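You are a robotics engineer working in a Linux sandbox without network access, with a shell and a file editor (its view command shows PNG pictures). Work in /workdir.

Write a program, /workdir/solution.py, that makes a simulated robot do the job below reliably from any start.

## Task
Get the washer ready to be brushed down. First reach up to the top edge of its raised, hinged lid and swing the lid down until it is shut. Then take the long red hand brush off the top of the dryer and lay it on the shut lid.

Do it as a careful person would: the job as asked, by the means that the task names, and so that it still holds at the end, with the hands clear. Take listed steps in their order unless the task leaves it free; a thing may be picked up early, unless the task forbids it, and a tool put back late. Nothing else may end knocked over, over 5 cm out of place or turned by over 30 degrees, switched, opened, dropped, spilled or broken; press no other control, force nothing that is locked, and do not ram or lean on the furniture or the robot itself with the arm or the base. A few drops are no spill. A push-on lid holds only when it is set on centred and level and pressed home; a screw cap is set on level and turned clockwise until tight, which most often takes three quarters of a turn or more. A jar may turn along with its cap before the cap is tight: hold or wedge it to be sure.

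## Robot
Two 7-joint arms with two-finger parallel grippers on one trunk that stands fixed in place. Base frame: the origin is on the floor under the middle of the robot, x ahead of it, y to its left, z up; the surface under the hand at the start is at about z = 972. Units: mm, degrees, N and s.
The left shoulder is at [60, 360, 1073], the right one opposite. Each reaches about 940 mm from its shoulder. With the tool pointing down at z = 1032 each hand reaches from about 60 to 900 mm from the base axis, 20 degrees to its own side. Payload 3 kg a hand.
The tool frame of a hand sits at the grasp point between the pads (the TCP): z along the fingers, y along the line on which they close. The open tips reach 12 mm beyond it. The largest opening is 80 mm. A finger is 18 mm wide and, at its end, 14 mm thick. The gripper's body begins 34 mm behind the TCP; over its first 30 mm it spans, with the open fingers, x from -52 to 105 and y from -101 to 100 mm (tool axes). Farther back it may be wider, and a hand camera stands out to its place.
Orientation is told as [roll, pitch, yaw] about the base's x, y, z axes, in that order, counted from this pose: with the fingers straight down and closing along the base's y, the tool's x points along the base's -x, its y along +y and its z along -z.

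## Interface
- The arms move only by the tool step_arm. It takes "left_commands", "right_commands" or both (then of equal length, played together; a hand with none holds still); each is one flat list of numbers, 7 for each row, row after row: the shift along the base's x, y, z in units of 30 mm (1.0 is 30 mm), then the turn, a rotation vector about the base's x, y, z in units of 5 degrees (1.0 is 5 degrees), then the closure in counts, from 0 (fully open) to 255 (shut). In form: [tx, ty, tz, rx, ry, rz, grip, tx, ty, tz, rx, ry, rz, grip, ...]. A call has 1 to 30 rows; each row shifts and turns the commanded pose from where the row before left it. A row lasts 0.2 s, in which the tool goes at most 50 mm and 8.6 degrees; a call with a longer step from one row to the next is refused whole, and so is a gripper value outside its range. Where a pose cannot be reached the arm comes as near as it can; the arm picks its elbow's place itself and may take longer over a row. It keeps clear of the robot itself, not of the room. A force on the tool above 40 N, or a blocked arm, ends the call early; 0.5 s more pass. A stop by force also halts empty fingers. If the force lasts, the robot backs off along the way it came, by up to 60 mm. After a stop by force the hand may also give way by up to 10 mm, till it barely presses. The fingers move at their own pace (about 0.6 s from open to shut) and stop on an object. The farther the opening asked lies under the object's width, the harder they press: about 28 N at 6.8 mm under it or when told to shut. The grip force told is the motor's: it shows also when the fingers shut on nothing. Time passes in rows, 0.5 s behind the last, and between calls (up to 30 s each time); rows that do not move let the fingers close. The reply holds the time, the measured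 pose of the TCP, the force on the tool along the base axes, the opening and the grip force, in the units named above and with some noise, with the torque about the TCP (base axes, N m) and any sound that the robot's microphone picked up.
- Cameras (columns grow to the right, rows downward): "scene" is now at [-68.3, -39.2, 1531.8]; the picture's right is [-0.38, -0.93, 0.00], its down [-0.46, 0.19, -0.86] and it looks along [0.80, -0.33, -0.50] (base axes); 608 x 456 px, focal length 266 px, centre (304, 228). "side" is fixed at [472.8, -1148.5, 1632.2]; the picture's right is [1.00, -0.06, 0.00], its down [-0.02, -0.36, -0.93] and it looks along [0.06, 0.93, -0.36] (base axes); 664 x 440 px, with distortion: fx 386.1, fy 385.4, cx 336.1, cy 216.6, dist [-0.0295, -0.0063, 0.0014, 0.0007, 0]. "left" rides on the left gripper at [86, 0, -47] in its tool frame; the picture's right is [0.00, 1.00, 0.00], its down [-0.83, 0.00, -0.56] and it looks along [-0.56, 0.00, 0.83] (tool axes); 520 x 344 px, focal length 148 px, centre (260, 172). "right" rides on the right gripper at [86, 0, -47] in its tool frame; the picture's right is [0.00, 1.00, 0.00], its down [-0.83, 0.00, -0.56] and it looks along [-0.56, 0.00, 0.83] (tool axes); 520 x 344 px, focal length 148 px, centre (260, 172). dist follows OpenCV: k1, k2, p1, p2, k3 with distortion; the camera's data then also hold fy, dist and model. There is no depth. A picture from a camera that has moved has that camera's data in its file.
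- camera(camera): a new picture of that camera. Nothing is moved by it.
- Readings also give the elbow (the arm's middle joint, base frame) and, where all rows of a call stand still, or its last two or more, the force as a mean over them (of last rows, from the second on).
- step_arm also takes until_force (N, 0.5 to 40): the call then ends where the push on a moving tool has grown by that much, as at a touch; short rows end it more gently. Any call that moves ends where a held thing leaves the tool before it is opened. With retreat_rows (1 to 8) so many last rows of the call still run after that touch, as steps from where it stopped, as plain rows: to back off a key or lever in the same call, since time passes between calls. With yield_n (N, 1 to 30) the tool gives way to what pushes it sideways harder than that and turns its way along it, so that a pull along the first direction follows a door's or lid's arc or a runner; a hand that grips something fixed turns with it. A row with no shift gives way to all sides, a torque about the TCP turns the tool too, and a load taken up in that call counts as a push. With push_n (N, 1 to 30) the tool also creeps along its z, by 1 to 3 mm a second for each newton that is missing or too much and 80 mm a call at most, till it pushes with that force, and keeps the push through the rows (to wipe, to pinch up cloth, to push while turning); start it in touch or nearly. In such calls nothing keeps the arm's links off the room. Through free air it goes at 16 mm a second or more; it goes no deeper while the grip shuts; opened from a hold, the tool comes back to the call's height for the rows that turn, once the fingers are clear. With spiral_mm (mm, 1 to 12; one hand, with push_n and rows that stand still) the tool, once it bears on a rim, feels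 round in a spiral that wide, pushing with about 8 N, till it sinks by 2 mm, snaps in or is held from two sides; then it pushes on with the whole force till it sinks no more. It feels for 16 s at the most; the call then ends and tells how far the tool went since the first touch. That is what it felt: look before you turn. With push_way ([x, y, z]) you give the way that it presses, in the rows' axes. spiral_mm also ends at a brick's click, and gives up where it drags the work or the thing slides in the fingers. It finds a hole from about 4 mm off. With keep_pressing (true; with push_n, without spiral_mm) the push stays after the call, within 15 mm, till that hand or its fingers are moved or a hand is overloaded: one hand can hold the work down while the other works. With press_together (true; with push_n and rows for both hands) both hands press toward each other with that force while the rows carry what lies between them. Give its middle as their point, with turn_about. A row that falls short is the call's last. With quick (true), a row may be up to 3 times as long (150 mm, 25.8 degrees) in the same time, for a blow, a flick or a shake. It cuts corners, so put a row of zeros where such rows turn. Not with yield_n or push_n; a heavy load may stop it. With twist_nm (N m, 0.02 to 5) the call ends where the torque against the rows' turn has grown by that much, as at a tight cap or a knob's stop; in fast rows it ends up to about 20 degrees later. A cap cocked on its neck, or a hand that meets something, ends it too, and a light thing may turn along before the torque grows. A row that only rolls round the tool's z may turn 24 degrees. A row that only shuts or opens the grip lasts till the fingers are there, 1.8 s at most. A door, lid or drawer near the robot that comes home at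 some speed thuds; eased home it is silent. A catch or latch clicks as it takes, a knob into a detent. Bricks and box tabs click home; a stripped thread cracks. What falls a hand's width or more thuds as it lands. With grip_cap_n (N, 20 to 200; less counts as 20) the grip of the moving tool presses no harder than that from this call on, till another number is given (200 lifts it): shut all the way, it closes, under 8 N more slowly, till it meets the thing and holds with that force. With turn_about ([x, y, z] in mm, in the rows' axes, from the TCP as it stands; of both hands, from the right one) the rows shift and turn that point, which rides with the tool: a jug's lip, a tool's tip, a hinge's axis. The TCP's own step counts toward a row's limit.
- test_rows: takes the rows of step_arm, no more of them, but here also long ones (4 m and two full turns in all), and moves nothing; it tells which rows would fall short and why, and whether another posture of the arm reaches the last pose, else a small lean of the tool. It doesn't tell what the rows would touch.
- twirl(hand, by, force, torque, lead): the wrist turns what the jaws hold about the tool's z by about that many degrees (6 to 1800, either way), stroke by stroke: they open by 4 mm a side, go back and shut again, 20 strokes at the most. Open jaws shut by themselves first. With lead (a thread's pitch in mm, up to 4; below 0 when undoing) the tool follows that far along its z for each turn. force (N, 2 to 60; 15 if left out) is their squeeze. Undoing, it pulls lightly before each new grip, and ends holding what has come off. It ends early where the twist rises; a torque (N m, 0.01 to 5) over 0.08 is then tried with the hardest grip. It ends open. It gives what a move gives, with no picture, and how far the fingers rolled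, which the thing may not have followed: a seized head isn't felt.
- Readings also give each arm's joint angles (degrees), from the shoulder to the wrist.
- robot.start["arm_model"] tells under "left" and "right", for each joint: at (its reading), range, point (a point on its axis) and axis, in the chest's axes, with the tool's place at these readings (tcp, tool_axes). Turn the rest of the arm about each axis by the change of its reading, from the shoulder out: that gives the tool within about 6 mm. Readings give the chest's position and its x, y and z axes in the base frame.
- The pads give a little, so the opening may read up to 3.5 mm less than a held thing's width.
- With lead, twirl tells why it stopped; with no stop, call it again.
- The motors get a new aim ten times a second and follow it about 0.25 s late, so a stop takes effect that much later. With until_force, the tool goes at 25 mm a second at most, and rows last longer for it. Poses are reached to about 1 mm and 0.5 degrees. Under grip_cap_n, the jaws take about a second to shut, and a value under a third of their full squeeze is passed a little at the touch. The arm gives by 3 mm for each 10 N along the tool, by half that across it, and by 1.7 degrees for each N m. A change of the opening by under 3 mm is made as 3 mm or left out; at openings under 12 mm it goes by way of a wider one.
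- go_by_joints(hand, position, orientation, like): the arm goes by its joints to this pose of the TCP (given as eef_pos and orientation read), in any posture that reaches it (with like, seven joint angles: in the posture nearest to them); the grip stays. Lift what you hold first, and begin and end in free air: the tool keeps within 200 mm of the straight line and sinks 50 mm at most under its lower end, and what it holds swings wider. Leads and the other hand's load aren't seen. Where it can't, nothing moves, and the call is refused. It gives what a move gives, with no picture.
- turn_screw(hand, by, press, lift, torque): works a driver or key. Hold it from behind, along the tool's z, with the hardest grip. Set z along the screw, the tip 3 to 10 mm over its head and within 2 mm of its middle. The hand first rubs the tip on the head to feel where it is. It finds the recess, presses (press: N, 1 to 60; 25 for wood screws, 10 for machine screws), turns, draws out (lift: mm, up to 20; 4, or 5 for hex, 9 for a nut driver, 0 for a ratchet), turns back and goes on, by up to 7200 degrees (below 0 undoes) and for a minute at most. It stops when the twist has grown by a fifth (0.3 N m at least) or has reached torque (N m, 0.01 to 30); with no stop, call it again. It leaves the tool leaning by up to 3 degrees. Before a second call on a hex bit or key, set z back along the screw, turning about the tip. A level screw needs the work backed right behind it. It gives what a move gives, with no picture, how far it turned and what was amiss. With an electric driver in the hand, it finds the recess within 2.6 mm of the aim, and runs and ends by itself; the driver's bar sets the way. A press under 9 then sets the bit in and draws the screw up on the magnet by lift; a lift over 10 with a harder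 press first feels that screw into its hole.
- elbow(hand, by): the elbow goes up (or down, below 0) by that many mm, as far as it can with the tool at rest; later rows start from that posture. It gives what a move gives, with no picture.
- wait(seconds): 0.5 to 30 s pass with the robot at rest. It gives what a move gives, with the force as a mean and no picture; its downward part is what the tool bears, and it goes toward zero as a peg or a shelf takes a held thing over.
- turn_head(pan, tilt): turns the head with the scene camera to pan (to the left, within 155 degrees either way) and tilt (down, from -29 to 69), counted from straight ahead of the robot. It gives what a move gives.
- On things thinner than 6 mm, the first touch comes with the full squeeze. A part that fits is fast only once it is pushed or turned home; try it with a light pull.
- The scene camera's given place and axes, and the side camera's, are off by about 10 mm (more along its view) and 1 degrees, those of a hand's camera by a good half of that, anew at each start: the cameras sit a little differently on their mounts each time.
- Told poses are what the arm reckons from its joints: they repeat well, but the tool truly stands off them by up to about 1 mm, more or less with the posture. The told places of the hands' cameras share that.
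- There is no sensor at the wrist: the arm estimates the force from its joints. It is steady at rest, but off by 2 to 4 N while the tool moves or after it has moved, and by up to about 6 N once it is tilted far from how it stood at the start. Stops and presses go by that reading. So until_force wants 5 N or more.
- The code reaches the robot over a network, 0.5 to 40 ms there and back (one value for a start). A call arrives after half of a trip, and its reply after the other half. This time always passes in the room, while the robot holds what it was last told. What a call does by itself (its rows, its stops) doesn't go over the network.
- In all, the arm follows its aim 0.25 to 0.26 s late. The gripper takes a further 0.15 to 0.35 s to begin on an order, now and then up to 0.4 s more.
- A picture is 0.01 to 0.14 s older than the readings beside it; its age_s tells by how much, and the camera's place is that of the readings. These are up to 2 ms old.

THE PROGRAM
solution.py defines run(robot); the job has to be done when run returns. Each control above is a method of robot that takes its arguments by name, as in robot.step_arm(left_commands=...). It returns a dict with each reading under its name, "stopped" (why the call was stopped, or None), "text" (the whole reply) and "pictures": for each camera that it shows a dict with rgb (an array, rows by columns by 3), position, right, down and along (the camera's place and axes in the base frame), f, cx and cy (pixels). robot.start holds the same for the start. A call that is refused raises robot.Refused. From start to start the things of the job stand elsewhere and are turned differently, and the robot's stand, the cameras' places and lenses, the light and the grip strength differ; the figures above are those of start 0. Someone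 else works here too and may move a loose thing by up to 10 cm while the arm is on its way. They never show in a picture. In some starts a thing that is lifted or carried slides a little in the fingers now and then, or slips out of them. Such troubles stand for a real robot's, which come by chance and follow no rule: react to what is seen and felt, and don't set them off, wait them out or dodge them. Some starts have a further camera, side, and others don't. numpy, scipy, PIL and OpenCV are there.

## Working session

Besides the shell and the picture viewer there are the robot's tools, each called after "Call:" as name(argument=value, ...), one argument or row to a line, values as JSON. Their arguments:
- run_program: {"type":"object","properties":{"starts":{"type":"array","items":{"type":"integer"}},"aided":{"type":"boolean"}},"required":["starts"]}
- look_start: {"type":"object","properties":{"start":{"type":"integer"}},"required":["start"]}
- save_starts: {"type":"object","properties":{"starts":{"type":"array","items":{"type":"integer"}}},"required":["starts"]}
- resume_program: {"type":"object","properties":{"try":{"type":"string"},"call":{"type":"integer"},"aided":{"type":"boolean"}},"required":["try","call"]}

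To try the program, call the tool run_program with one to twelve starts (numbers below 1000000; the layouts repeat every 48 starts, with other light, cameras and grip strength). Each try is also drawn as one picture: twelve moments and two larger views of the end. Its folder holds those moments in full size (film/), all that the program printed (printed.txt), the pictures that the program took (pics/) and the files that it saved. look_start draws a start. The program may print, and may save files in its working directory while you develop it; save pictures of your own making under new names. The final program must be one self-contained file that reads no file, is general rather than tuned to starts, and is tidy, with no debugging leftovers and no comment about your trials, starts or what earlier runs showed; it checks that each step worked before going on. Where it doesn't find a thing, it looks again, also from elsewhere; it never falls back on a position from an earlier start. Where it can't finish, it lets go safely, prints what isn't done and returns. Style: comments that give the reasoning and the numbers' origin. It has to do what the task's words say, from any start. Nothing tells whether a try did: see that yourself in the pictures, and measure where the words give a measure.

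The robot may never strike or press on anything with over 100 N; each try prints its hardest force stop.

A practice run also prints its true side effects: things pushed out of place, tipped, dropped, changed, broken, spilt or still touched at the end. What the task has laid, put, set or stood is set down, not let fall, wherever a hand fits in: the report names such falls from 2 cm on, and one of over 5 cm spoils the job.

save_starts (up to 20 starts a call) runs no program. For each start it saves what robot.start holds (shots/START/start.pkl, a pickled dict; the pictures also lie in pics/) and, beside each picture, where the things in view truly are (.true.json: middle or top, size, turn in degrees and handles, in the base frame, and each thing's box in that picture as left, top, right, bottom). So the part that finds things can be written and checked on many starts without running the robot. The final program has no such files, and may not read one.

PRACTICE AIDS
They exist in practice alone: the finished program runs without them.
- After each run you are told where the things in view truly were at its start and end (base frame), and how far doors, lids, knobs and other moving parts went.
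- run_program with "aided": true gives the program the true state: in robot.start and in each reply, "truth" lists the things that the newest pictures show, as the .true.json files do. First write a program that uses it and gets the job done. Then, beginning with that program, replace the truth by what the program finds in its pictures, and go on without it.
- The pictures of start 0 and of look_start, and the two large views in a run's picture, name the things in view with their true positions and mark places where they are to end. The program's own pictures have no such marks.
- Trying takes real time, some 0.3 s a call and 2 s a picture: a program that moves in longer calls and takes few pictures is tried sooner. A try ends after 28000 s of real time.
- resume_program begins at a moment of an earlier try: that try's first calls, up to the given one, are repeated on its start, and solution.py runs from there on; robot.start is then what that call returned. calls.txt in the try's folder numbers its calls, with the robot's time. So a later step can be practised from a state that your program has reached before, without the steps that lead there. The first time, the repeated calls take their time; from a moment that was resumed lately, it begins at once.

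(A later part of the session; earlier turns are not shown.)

View /workdir/dev/last_repicks.png

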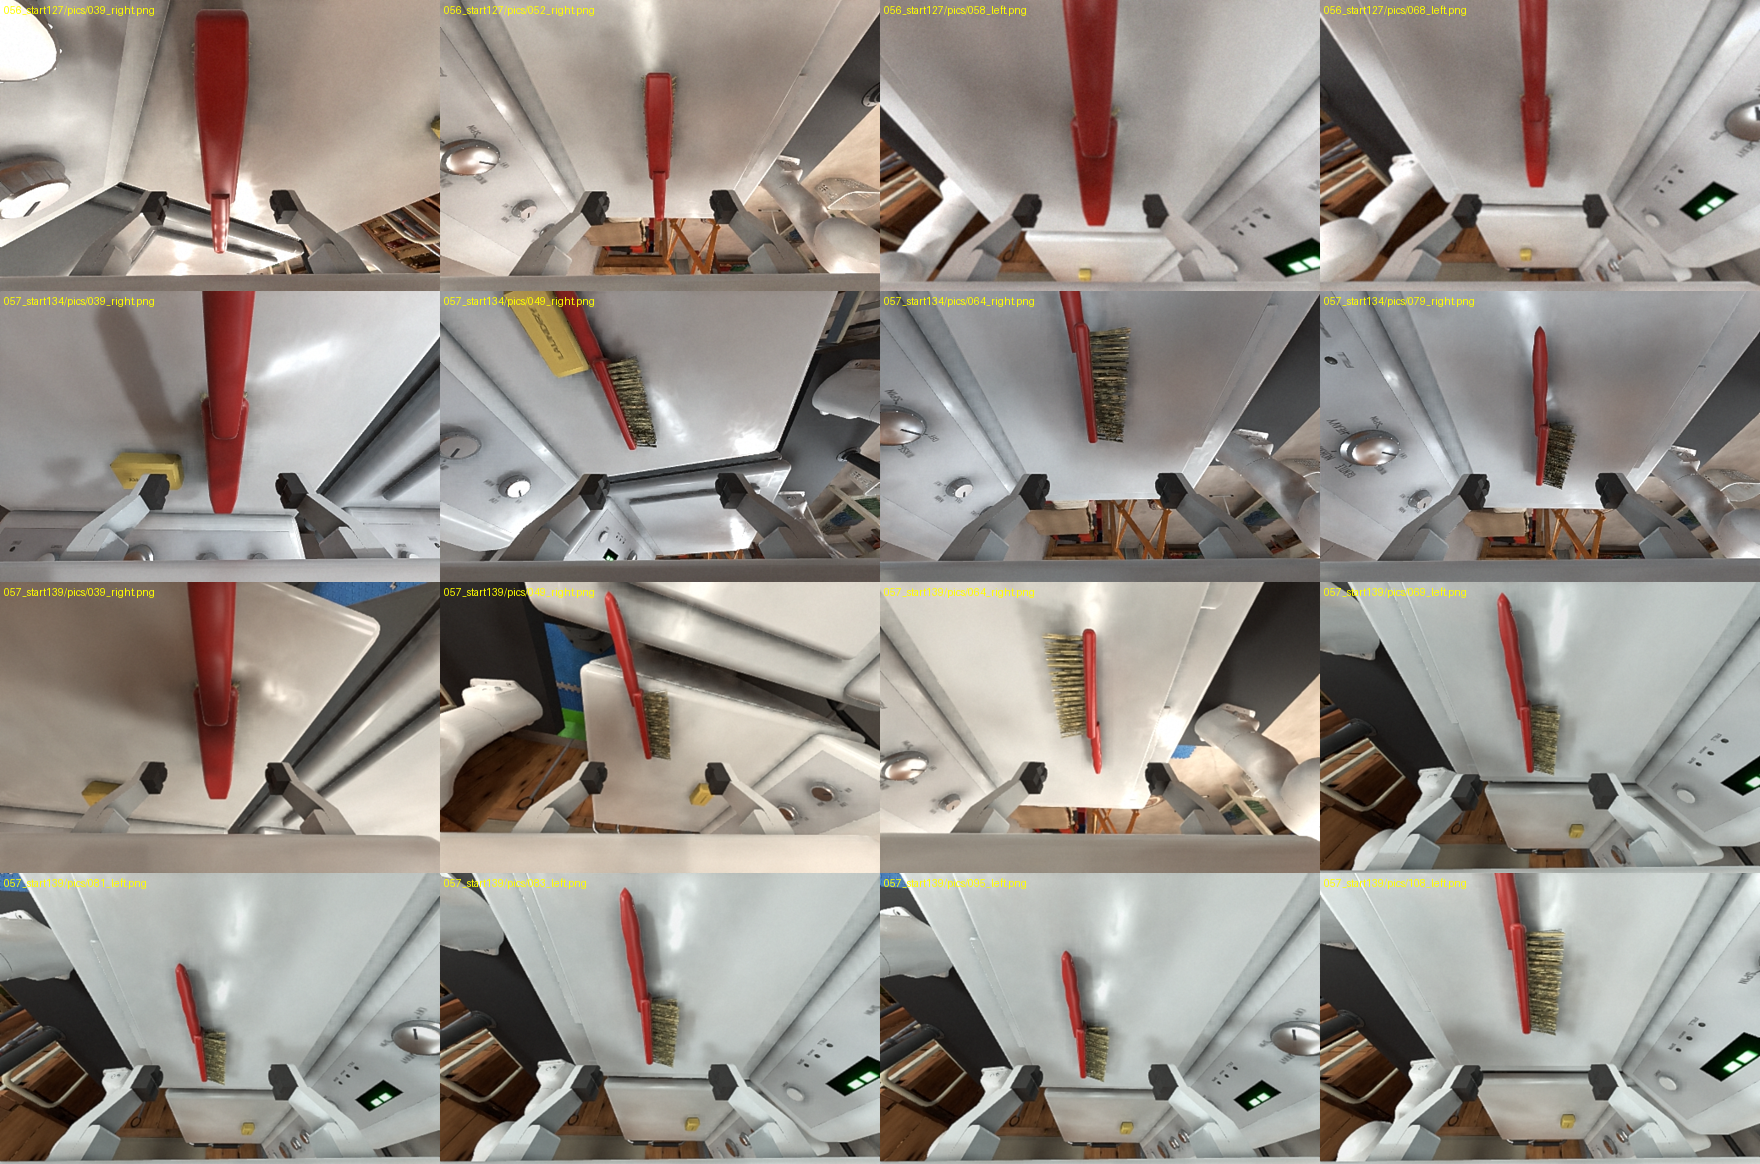

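```bash
cd /workdir && cp solution.py dev/final_solution.py && cat > solution.py <<'E'
def run(robot):
    s = robot.start
    print("stopped:", s["stopped"])
    print(s["text"][:900])
E
```

```text
(no output)
```

Call:
resume_program(
  try="057_start134",
  call=34,
)

```text
start 134: the program ran to its end; ended at 72 s after 0 calls; force stops 0; side effects: none; picture: runs/058_start134/film.png
truly, at the start (base frame, mm): washer lid middle [846.0, 49.0, 1189.0], turned to 92.0 degrees (shut 0.0, open 104.0); hand brush middle [664.0, -547.0, 1011.0], turned 3.0 degrees
truly, at the end (base frame, mm): washer lid middle [633.0, 49.0, 985.0], turned to -0.0 degrees (shut 0.0, open 104.0); hand brush middle [720.0, -592.0, 990.0], turned 88.0 degrees; laundry soap bar middle [779.0, -650.0, 987.0], turned -89.0 degrees; dryer wrinkle care dial middle [954.0, -556.0, 1058.0], turned to 0.0 degrees (shut 0.0, open 60.0); dryer heat dial middle [954.0, -456.0, 1058.0], turned to 0.0 degrees (shut 0.0, open 120.0); dryer timer dial middle [954.0, -696.0, 1058.0], turned to -0.0 degrees (shut 0.0, open 180.0); washer start button middle [912.0, -190.0, 1056.0], slid to -0.0 (shut 0.0, open 5.0)
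truly, parts that move: washer lid turns from 0 (shut) to 104 (open) degrees: 92 at the start, -0 to 92 on the way, -0 at the end; dryer wrinkle care dial turns from 0 (shut) to 60 (open) degrees: 0 at the start, 0 to 0 on the way, 0 at the end; dryer heat dial turns from 0 (shut) to 120 (open) degrees: 0 at the start, 0 to 0 on the way, 0 at the end; dryer timer dial turns from 0 (shut) to 180 (open) degrees: -0 at the start, -0 to -0 on the way, -0 at the end; dryer start button slides from 0 (shut) to 5 (open) mm: -0 at the start, -0 to -0 on the way, -0 at the end; washer start button slides from 0 (shut) to 5 (open) mm: -0 at the start, -0 to -0 on the way, -0 at the end
stopped: stopped in row 14 (right hand): the held thing left the tool; the commanded pose is now the measured one
clock: 72.0
left_eef_pos: [339.9, 550.7, 1372.8]
left_orientation: [-0.1, 0.0, -0.1]
left_contact_force: [0.0, -0.4, -0.2]
left_moment: [-0.01, -0.07, -0.04]
left_grip_width: 79.9
left_gripper_force: 0.0
left_joint angles: [-32.1, -30.8, -1.3, 103.5, -0.6, 107.4, -33.5]
left_elbow: [-17.9, 313.1, 1386.9]
right_eef_pos: [663.3, -527.9, 1069.3]
right_orientation: [0.0, -0.1, 78.1]
right_contact_force: [-1.2, -0.6, 1.2]
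right_moment: [0.08, -0.14, 0.04]
right_grip_width: 24.5
right_gripper_force: 0.1
right_joint angles: [-24.2, 13.9, 9.5, 100.8, -2.4, 65.6, -92.1]
right_elbow: [207.2, -411.0, 1359.8]
right joints allow a turn about the tool's z of: [210.0, -120.0]
chest position: [-0.0, 0.3, 1073.0]
chest axes: [[1.0, 0.0, 0.0], [0.0, 1.0, -0.0002], [0.0, 0.0002, 1.0]]
head pan, tilt: [-19.0, 32.9]
stopped in row 14 (right hand): the held thing left the tool; the commanded pose is now the m
```

Call:
resume_program(
  try="057_start139",
  call=34,
)

```text
start 139: the program ran to its end; ended at 69 s after 0 calls; force stops 0; side effects: none; picture: runs/059_start139/film.png
truly, at the start (base frame, mm): washer lid middle [846.0, 299.0, 1189.0], turned to 92.0 degrees (shut 0.0, open 104.0); hand brush middle [514.0, -241.0, 1011.0], turned 14.0 degrees; laundry soap bar middle [777.0, -400.0, 987.0], turned -90.0 degrees
truly, at the end (base frame, mm): washer lid middle [633.0, 299.0, 985.0], turned to -0.0 degrees (shut 0.0, open 104.0); hand brush middle [539.0, -121.0, 990.0], turned -72.0 degrees; laundry soap bar middle [777.0, -400.0, 987.0], turned -90.0 degrees; washer start button middle [912.0, 60.0, 1056.0], slid to -0.0 (shut 0.0, open 5.0); dryer heat dial middle [954.0, -206.0, 1058.0], turned to 0.0 degrees (shut 0.0, open 120.0); dryer wrinkle care dial middle [954.0, -306.0, 1058.0], turned to 0.0 degrees (shut 0.0, open 60.0)
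truly, parts that move: washer lid turns from 0 (shut) to 104 (open) degrees: 92 at the start, -0 to 92 on the way, -0 at the end; washer load size dial turns from 0 (shut) to 120 (open) degrees: 60 at the start, 60 to 60 on the way, 60 at the end; washer start button slides from 0 (shut) to 5 (open) mm: -0 at the start, -0 to -0 on the way, -0 at the end; dryer heat dial turns from 0 (shut) to 120 (open) degrees: 0 at the start, 0 to 0 on the way, 0 at the end; dryer wrinkle care dial turns from 0 (shut) to 60 (open) degrees: 0 at the start, 0 to 0 on the way, 0 at the end
stopped: stopped in row 20 (right hand): the held thing left the tool; the commanded pose is now the measured one
clock: 69.3
left_eef_pos: [340.0, 549.7, 1372.6]
left_orientation: [0.2, 0.0, -0.1]
left_contact_force: [0.2, 0.6, -0.9]
left_moment: [-0.06, -0.05, -0.1]
left_grip_width: 80.1
left_gripper_force: 0.0
left_joint angles: [-32.4, -31.1, -1.0, 103.7, -0.7, 107.2, -33.5]
left_elbow: [-18.9, 312.0, 1386.0]
right_eef_pos: [557.0, -110.3, 1068.8]
right_orientation: [0.0, 0.0, -76.3]
right_contact_force: [1.0, 0.2, 0.3]
right_moment: [-0.09, 0.08, -0.05]
right_grip_width: 23.8
right_gripper_force: 0.0
right_joint angles: [13.8, 1.7, 13.0, 116.8, -0.4, 61.6, 103.2]
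right_elbow: [143.1, -321.1, 1385.9]
right joints allow a turn about the tool's z of: [10.0, -310.0]
chest position: [-0.2, -0.2, 1073.1]
chest axes: [[1.0, -0.0001, 0.0001], [0.0001, 1.0, 0.0], [-0.0001, 0.0, 1.0]]
head pan, tilt: [-6.5, 32.8]
stopped in row 20 (right hand): the held thing left the tool; the commanded pose is now the
```

Call:
resume_program(
  try="056_start127",
  call=35,
)

```text
start 127: the program ran to its end; ended at 75 s after 0 calls; force stops 0; side effects: hand brush is still touched; picture: runs/060_start127/film.png
truly, at the start (base frame, mm): washer lid middle [796.0, 49.0, 1189.0], turned to 92.0 degrees (shut 0.0, open 104.0); hand brush middle [764.0, -485.0, 1011.0], turned -59.0 degrees; washer load size dial middle [858.0, 295.0, 1058.0], turned to 60.0 degrees (shut 0.0, open 120.0); dryer heat dial middle [904.0, -456.0, 1058.0], turned to 0.0 degrees (shut 0.0, open 120.0)
truly, at the end (base frame, mm): washer lid middle [583.0, 49.0, 985.0], turned to -0.0 degrees (shut 0.0, open 104.0); hand brush middle [587.0, 81.0, 1033.0], turned -88.0 degrees; washer temperature dial middle [858.0, 190.0, 1058.0], turned to 0.0 degrees (shut 0.0, open 120.0); washer load size dial middle [858.0, 295.0, 1058.0], turned to 60.0 degrees (shut 0.0, open 120.0)
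truly, parts that move: washer lid turns from 0 (shut) to 104 (open) degrees: 92 at the start, -0 to 92 on the way, -0 at the end; washer load size dial turns from 0 (shut) to 120 (open) degrees: 60 at the start, 60 to 60 on the way, 60 at the end; dryer heat dial turns from 0 (shut) to 120 (open) degrees: 0 at the start, 0 to 0 on the way, 0 at the end; dryer wrinkle care dial turns from 0 (shut) to 60 (open) degrees: 0 at the start, 0 to 0 on the way, 0 at the end; dryer timer dial turns from 0 (shut) to 180 (open) degrees: -0 at the start, -0 to -0 on the way, -0 at the end; dryer start button slides from 0 (shut) to 5 (open) mm: -0 at the start, -0 to -0 on the way, -0 at the end; washer temperature dial turns from 0 (shut) to 120 (open) degrees: 0 at the start, 0 to 0 on the way, 0 at the end
stopped: None
clock: 75.0
left_eef_pos: [340.0, 549.6, 1373.0]
left_orientation: [-0.1, 0.1, -0.1]
left_contact_force: [-0.2, -0.5, -2.6]
left_moment: [0.13, 0.12, -0.22]
left_grip_width: 79.8
left_gripper_force: 0.0
left_joint angles: [-32.3, -30.8, -1.1, 103.4, -0.6, 107.5, -33.5]
left_elbow: [-18.0, 313.0, 1386.9]
right_eef_pos: [589.3, 17.4, 1068.0]
right_orientation: [0.1, 0.0, 91.7]
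right_contact_force: [-1.2, -1.4, -5.7]
right_moment: [0.13, -0.2, -0.26]
right_grip_width: 35.7
right_gripper_force: 24.2
right_joint angles: [16.2, 19.3, 22.3, 94.7, -7.7, 67.7, -51.4]
right_elbow: [221.3, -281.0, 1346.2]
right joints allow a turn about the tool's z of: [170.0, -180.0]
chest position: [0.1, -0.3, 1073.0]
chest axes: [[1.0, 0.0, 0.0], [0.0, 1.0, 0.0001], [0.0, -0.0001, 1.0]]
head pan, tilt: [-6.1, 31.5]
```

Call:
resume_program(
  try="057_start134",
  call=46,
)

```text
start 134: the program ran to its end; ended at 97 s after 0 calls; force stops 0; side effects: none; picture: runs/061_start134/film.png
truly, at the start (base frame, mm): washer lid middle [846.0, 49.0, 1189.0], turned to 92.0 degrees (shut 0.0, open 104.0); hand brush middle [664.0, -547.0, 1011.0], turned 3.0 degrees
truly, at the end (base frame, mm): washer lid middle [633.0, 49.0, 985.0], turned to -0.0 degrees (shut 0.0, open 104.0); hand brush middle [632.0, 21.0, 1010.0], turned 52.0 degrees; washer cycle dial middle [908.0, 55.0, 1058.0], turned to 0.0 degrees (shut 0.0, open 250.0); washer temperature dial middle [908.0, 190.0, 1058.0], turned to 0.0 degrees (shut 0.0, open 120.0); washer load size dial middle [908.0, 295.0, 1058.0], turned to 60.0 degrees (shut 0.0, open 120.0); washer start button middle [912.0, -190.0, 1056.0], slid to -0.0 (shut 0.0, open 5.0)
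truly, parts that move: washer lid turns from 0 (shut) to 104 (open) degrees: 92 at the start, -0 to 92 on the way, -0 at the end; washer start button slides from 0 (shut) to 5 (open) mm: -0 at the start, -0 to -0 on the way, -0 at the end; washer cycle dial turns from 0 (shut) to 250 (open) degrees: 0 at the start, 0 to 0 on the way, 0 at the end; washer temperature dial turns from 0 (shut) to 120 (open) degrees: 0 at the start, 0 to 0 on the way, 0 at the end; dryer heat dial turns from 0 (shut) to 120 (open) degrees: 0 at the start, 0 to 0 on the way, 0 at the end; dryer wrinkle care dial turns from 0 (shut) to 60 (open) degrees: 0 at the start, 0 to 0 on the way, 0 at the end; dryer timer dial turns from 0 (shut) to 180 (open) degrees: -0 at the start, -0 to -0 on the way, -0 at the end; dryer start button slides from 0 (shut) to 5 (open) mm: -0 at the start, -0 to -0 on the way, -0 at the end
stopped: None
clock: 96.8
left_eef_pos: [340.0, 549.9, 1373.0]
left_orientation: [-0.1, 0.0, -0.1]
left_contact_force: [-0.9, -1.0, 1.0]
left_moment: [0.09, -0.2, -0.05]
left_grip_width: 79.9
left_gripper_force: 0.0
left_joint angles: [-32.1, -30.8, -1.3, 103.5, -0.6, 107.4, -33.4]
left_elbow: [-17.9, 313.1, 1386.9]
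right_eef_pos: [637.4, 59.5, 1036.4]
right_orientation: [0.1, 0.1, 88.3]
right_contact_force: [-0.7, -0.4, 0.9]
right_moment: [0.27, -0.16, 0.24]
right_grip_width: 46.1
right_gripper_force: 0.1
right_joint angles: [21.3, 33.4, 19.9, 77.9, -11.5, 70.9, -46.3]
right_elbow: [272.2, -247.0, 1293.8]
right joints allow a turn about the tool's z of: [180.0, -170.0]
chest position: [-0.0, -0.0, 1073.0]
chest axes: [[1.0, 0.0, 0.0], [0.0, 1.0, 0.0001], [0.0, -0.0001, 1.0]]
head pan, tilt: [-19.0, 32.9]
```

Call:
resume_program(
  try="057_start139",
  call=59,
)

```text
start 139: the program ran to its end; ended at 116 s after 0 calls; force stops 0; side effects: none; picture: runs/062_start139/film.png
truly, at the start (base frame, mm): washer lid middle [846.0, 299.0, 1189.0], turned to 92.0 degrees (shut 0.0, open 104.0); hand brush middle [514.0, -241.0, 1011.0], turned 14.0 degrees; laundry soap bar middle [777.0, -400.0, 987.0], turned -90.0 degrees
truly, at the end (base frame, mm): washer lid middle [633.0, 299.0, 985.0], turned to -0.0 degrees (shut 0.0, open 104.0); hand brush middle [491.0, 285.0, 1010.0], turned -30.0 degrees; washer cycle dial middle [908.0, 305.0, 1058.0], turned to 0.0 degrees (shut 0.0, open 250.0); washer temperature dial middle [908.0, 440.0, 1058.0], turned to 0.0 degrees (shut 0.0, open 120.0); washer load size dial middle [908.0, 545.0, 1058.0], turned to 60.0 degrees (shut 0.0, open 120.0); laundry soap bar middle [777.0, -400.0, 987.0], turned -90.0 degrees; washer start button middle [912.0, 60.0, 1056.0], slid to -0.0 (shut 0.0, open 5.0)
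truly, parts that move: washer lid turns from 0 (shut) to 104 (open) degrees: 92 at the start, -0 to 92 on the way, -0 at the end; washer start button slides from 0 (shut) to 5 (open) mm: -0 at the start, -0 to -0 on the way, -0 at the end; washer cycle dial turns from 0 (shut) to 250 (open) degrees: 0 at the start, 0 to 0 on the way, 0 at the end; washer temperature dial turns from 0 (shut) to 120 (open) degrees: 0 at the start, 0 to 0 on the way, 0 at the end; dryer heat dial turns from 0 (shut) to 120 (open) degrees: 0 at the start, 0 to 0 on the way, 0 at the end; dryer wrinkle care dial turns from 0 (shut) to 60 (open) degrees: 0 at the start, 0 to 0 on the way, 0 at the end; washer load size dial turns from 0 (shut) to 120 (open) degrees: 60 at the start, 60 to 60 on the way, 60 at the end
stopped: None
clock: 116.3
left_eef_pos: [606.9, 343.6, 1065.7]
left_orientation: [-0.1, -0.3, -87.4]
left_contact_force: [-0.3, 0.6, 0.1]
left_moment: [-0.12, -0.13, 0.05]
left_grip_width: 10.1
left_gripper_force: 0.0
left_joint angles: [4.9, 0.3, -3.3, 119.0, 0.3, 60.8, -86.0]
left_elbow: [144.1, 358.0, 1389.0]
right_eef_pos: [513.0, -360.1, 1275.1]
right_orientation: [0.1, 0.0, -0.1]
right_contact_force: [-0.7, 0.4, 0.5]
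right_moment: [-0.01, 0.0, -0.07]
right_grip_width: 80.1
right_gripper_force: 0.2
right_joint angles: [0.2, -17.9, -0.2, 107.8, 0.1, 90.1, 0.1]
right_elbow: [41.0, -359.9, 1399.0]
left joints allow a turn about the tool's z of: [120.0, -200.0]
chest position: [-0.2, -0.3, 1073.1]
chest axes: [[1.0, 0.0, 0.0001], [0.0, 1.0, 0.0002], [-0.0001, -0.0002, 1.0]]
head pan, tilt: [-6.5, 32.8]
```

```bash
cd /workdir && echo "before:" && wc -l solution.py && cp dev/final_solution.py solution.py && python3 -m py_compile solution.py && md5sum solution.py runs/057_start189/solution.py && wc -l solution.py
```

```text
before:
4 solution.py
b19b92832da691fa217fbcc1c5b7dd8f  solution.py
b19b92832da691fa217fbcc1c5b7dd8f  runs/057_start189/solution.py
1095 solution.py
```

Call:
run_program(
  starts=[1000,1001],
)

```text
start 1000: the program ran to its end; ended at 82 s after 39 calls; force stops 0; side effects: none; picture: runs/063_start1000/film.png
truly, at the start (base frame, mm): washer lid middle [896.0, 249.0, 1189.0], turned to 92.0 degrees (shut 0.0, open 104.0); hand brush middle [599.0, -243.0, 1011.0], turned -55.0 degrees; laundry soap bar middle [608.0, -450.0, 987.0], turned -90.0 degrees
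truly, at the end (base frame, mm): washer lid middle [683.0, 249.0, 985.0], turned to -0.0 degrees (shut 0.0, open 104.0); hand brush middle [632.0, 199.0, 1031.0], turned -99.0 degrees; laundry soap bar middle [608.0, -450.0, 987.0], turned -90.0 degrees
truly, parts that move: washer lid turns from 0 (shut) to 104 (open) degrees: 92 at the start, -0 to 92 on the way, -0 at the end; dryer heat dial turns from 0 (shut) to 120 (open) degrees: 0 at the start, 0 to 0 on the way, 0 at the end; dryer wrinkle care dial turns from 0 (shut) to 60 (open) degrees: 0 at the start, 0 to 0 on the way, 0 at the end; washer start button slides from 0 (shut) to 5 (open) mm: -0 at the start, -0 to -0 on the way, -0 at the end; dryer timer dial turns from 0 (shut) to 180 (open) degrees: -0 at the start, -0 to -0 on the way, -0 at the end; washer cycle dial turns from 0 (shut) to 250 (open) degrees: 0 at the start, 0 to 0 on the way, 0 at the end; washer temperature dial turns from 0 (shut) to 120 (open) degrees: 0 at the start, 0 to 0 on the way, 0 at the end
Done: the lid is shut and the brush lies on it.

start 1001: the program ran to its end; ended at 88 s after 40 calls; force stops 0; side effects: none; picture: runs/063_start1001/film.png
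truly, at the start (base frame, mm): washer lid middle [796.0, -1.0, 1189.0], turned to 92.0 degrees (shut 0.0, open 104.0); hand brush middle [567.0, -444.0, 1011.0], turned 1.0 degrees; washer load size dial middle [858.0, 245.0, 1058.0], turned to 60.0 degrees (shut 0.0, open 120.0); dryer heat dial middle [904.0, -506.0, 1058.0], turned to 0.0 degrees (shut 0.0, open 120.0)
truly, at the end (base frame, mm): washer lid middle [583.0, -1.0, 985.0], turned to -0.0 degrees (shut 0.0, open 104.0); hand brush middle [588.0, 1.0, 1031.0], turned -89.0 degrees; laundry soap bar middle [607.0, -700.0, 987.0], turned -90.0 degrees
truly, parts that move: washer lid turns from 0 (shut) to 104 (open) degrees: 92 at the start, -0 to 92 on the way, -0 at the end; washer load size dial turns from 0 (shut) to 120 (open) degrees: 60 at the start, 60 to 60 on the way, 60 at the end; dryer heat dial turns from 0 (shut) to 120 (open) degrees: 0 at the start, 0 to 0 on the way, 0 at the end; washer start button slides from 0 (shut) to 5 (open) mm: -0 at the start, -0 to -0 on the way, -0 at the end; dryer wrinkle care dial turns from 0 (shut) to 60 (open) degrees: 0 at the start, 0 to 0 on the way, 0 at the end; dryer timer dial turns from 0 (shut) to 180 (open) degrees: -0 at the start, -0 to -0 on the way, -0 at the end; washer cycle dial turns from 0 (shut) to 250 (open) degrees: 0 at the start, 0 to 0 on the way, 0 at the end
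Done: the lid is shut and the brush lies on it.
```

View /workdir/runs/063_start1000/film.png

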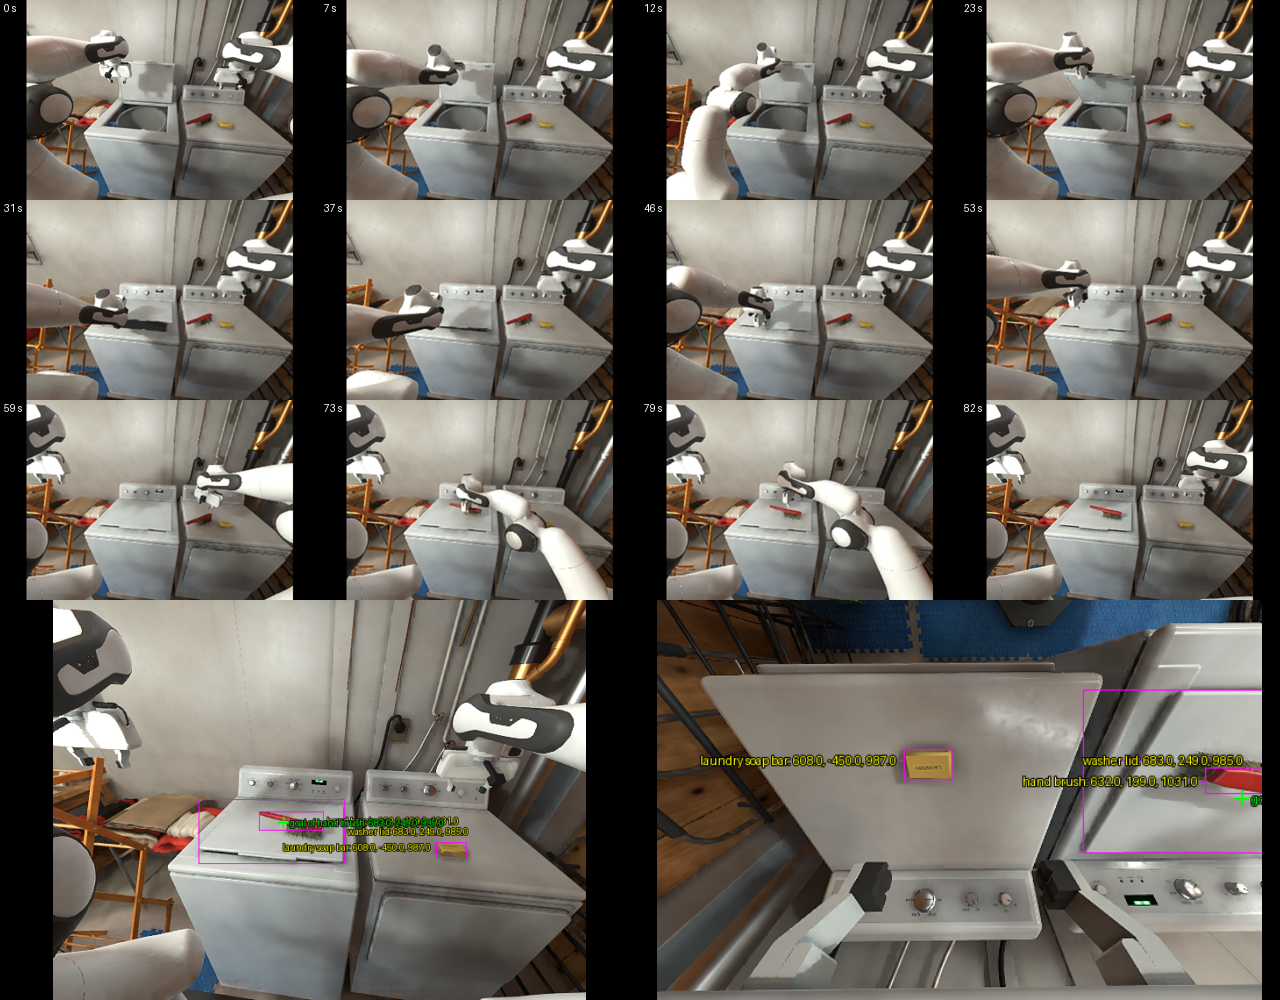

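View /workdir/runs/063_start1001/film.png

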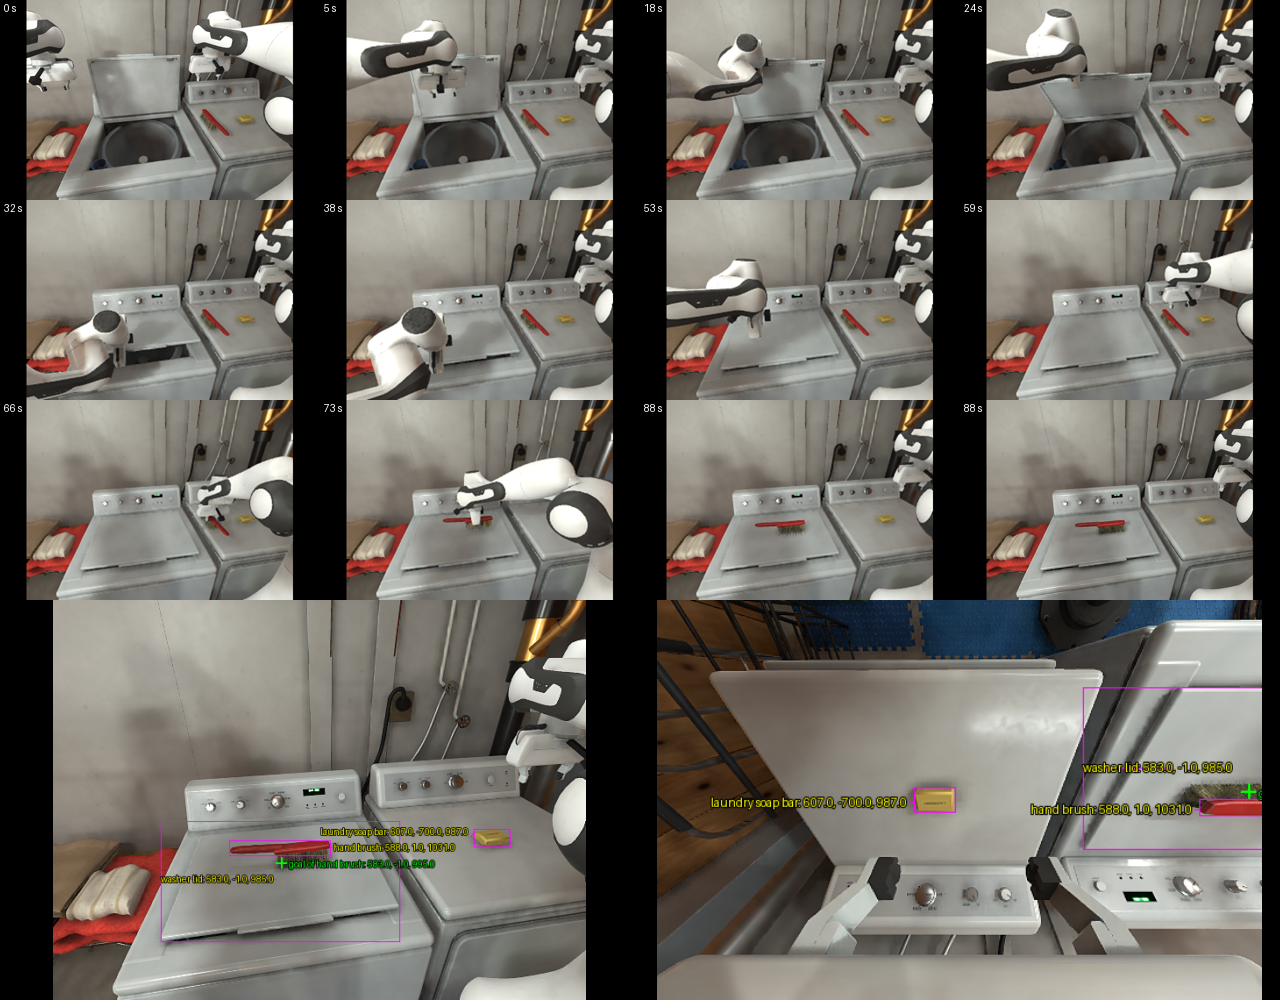

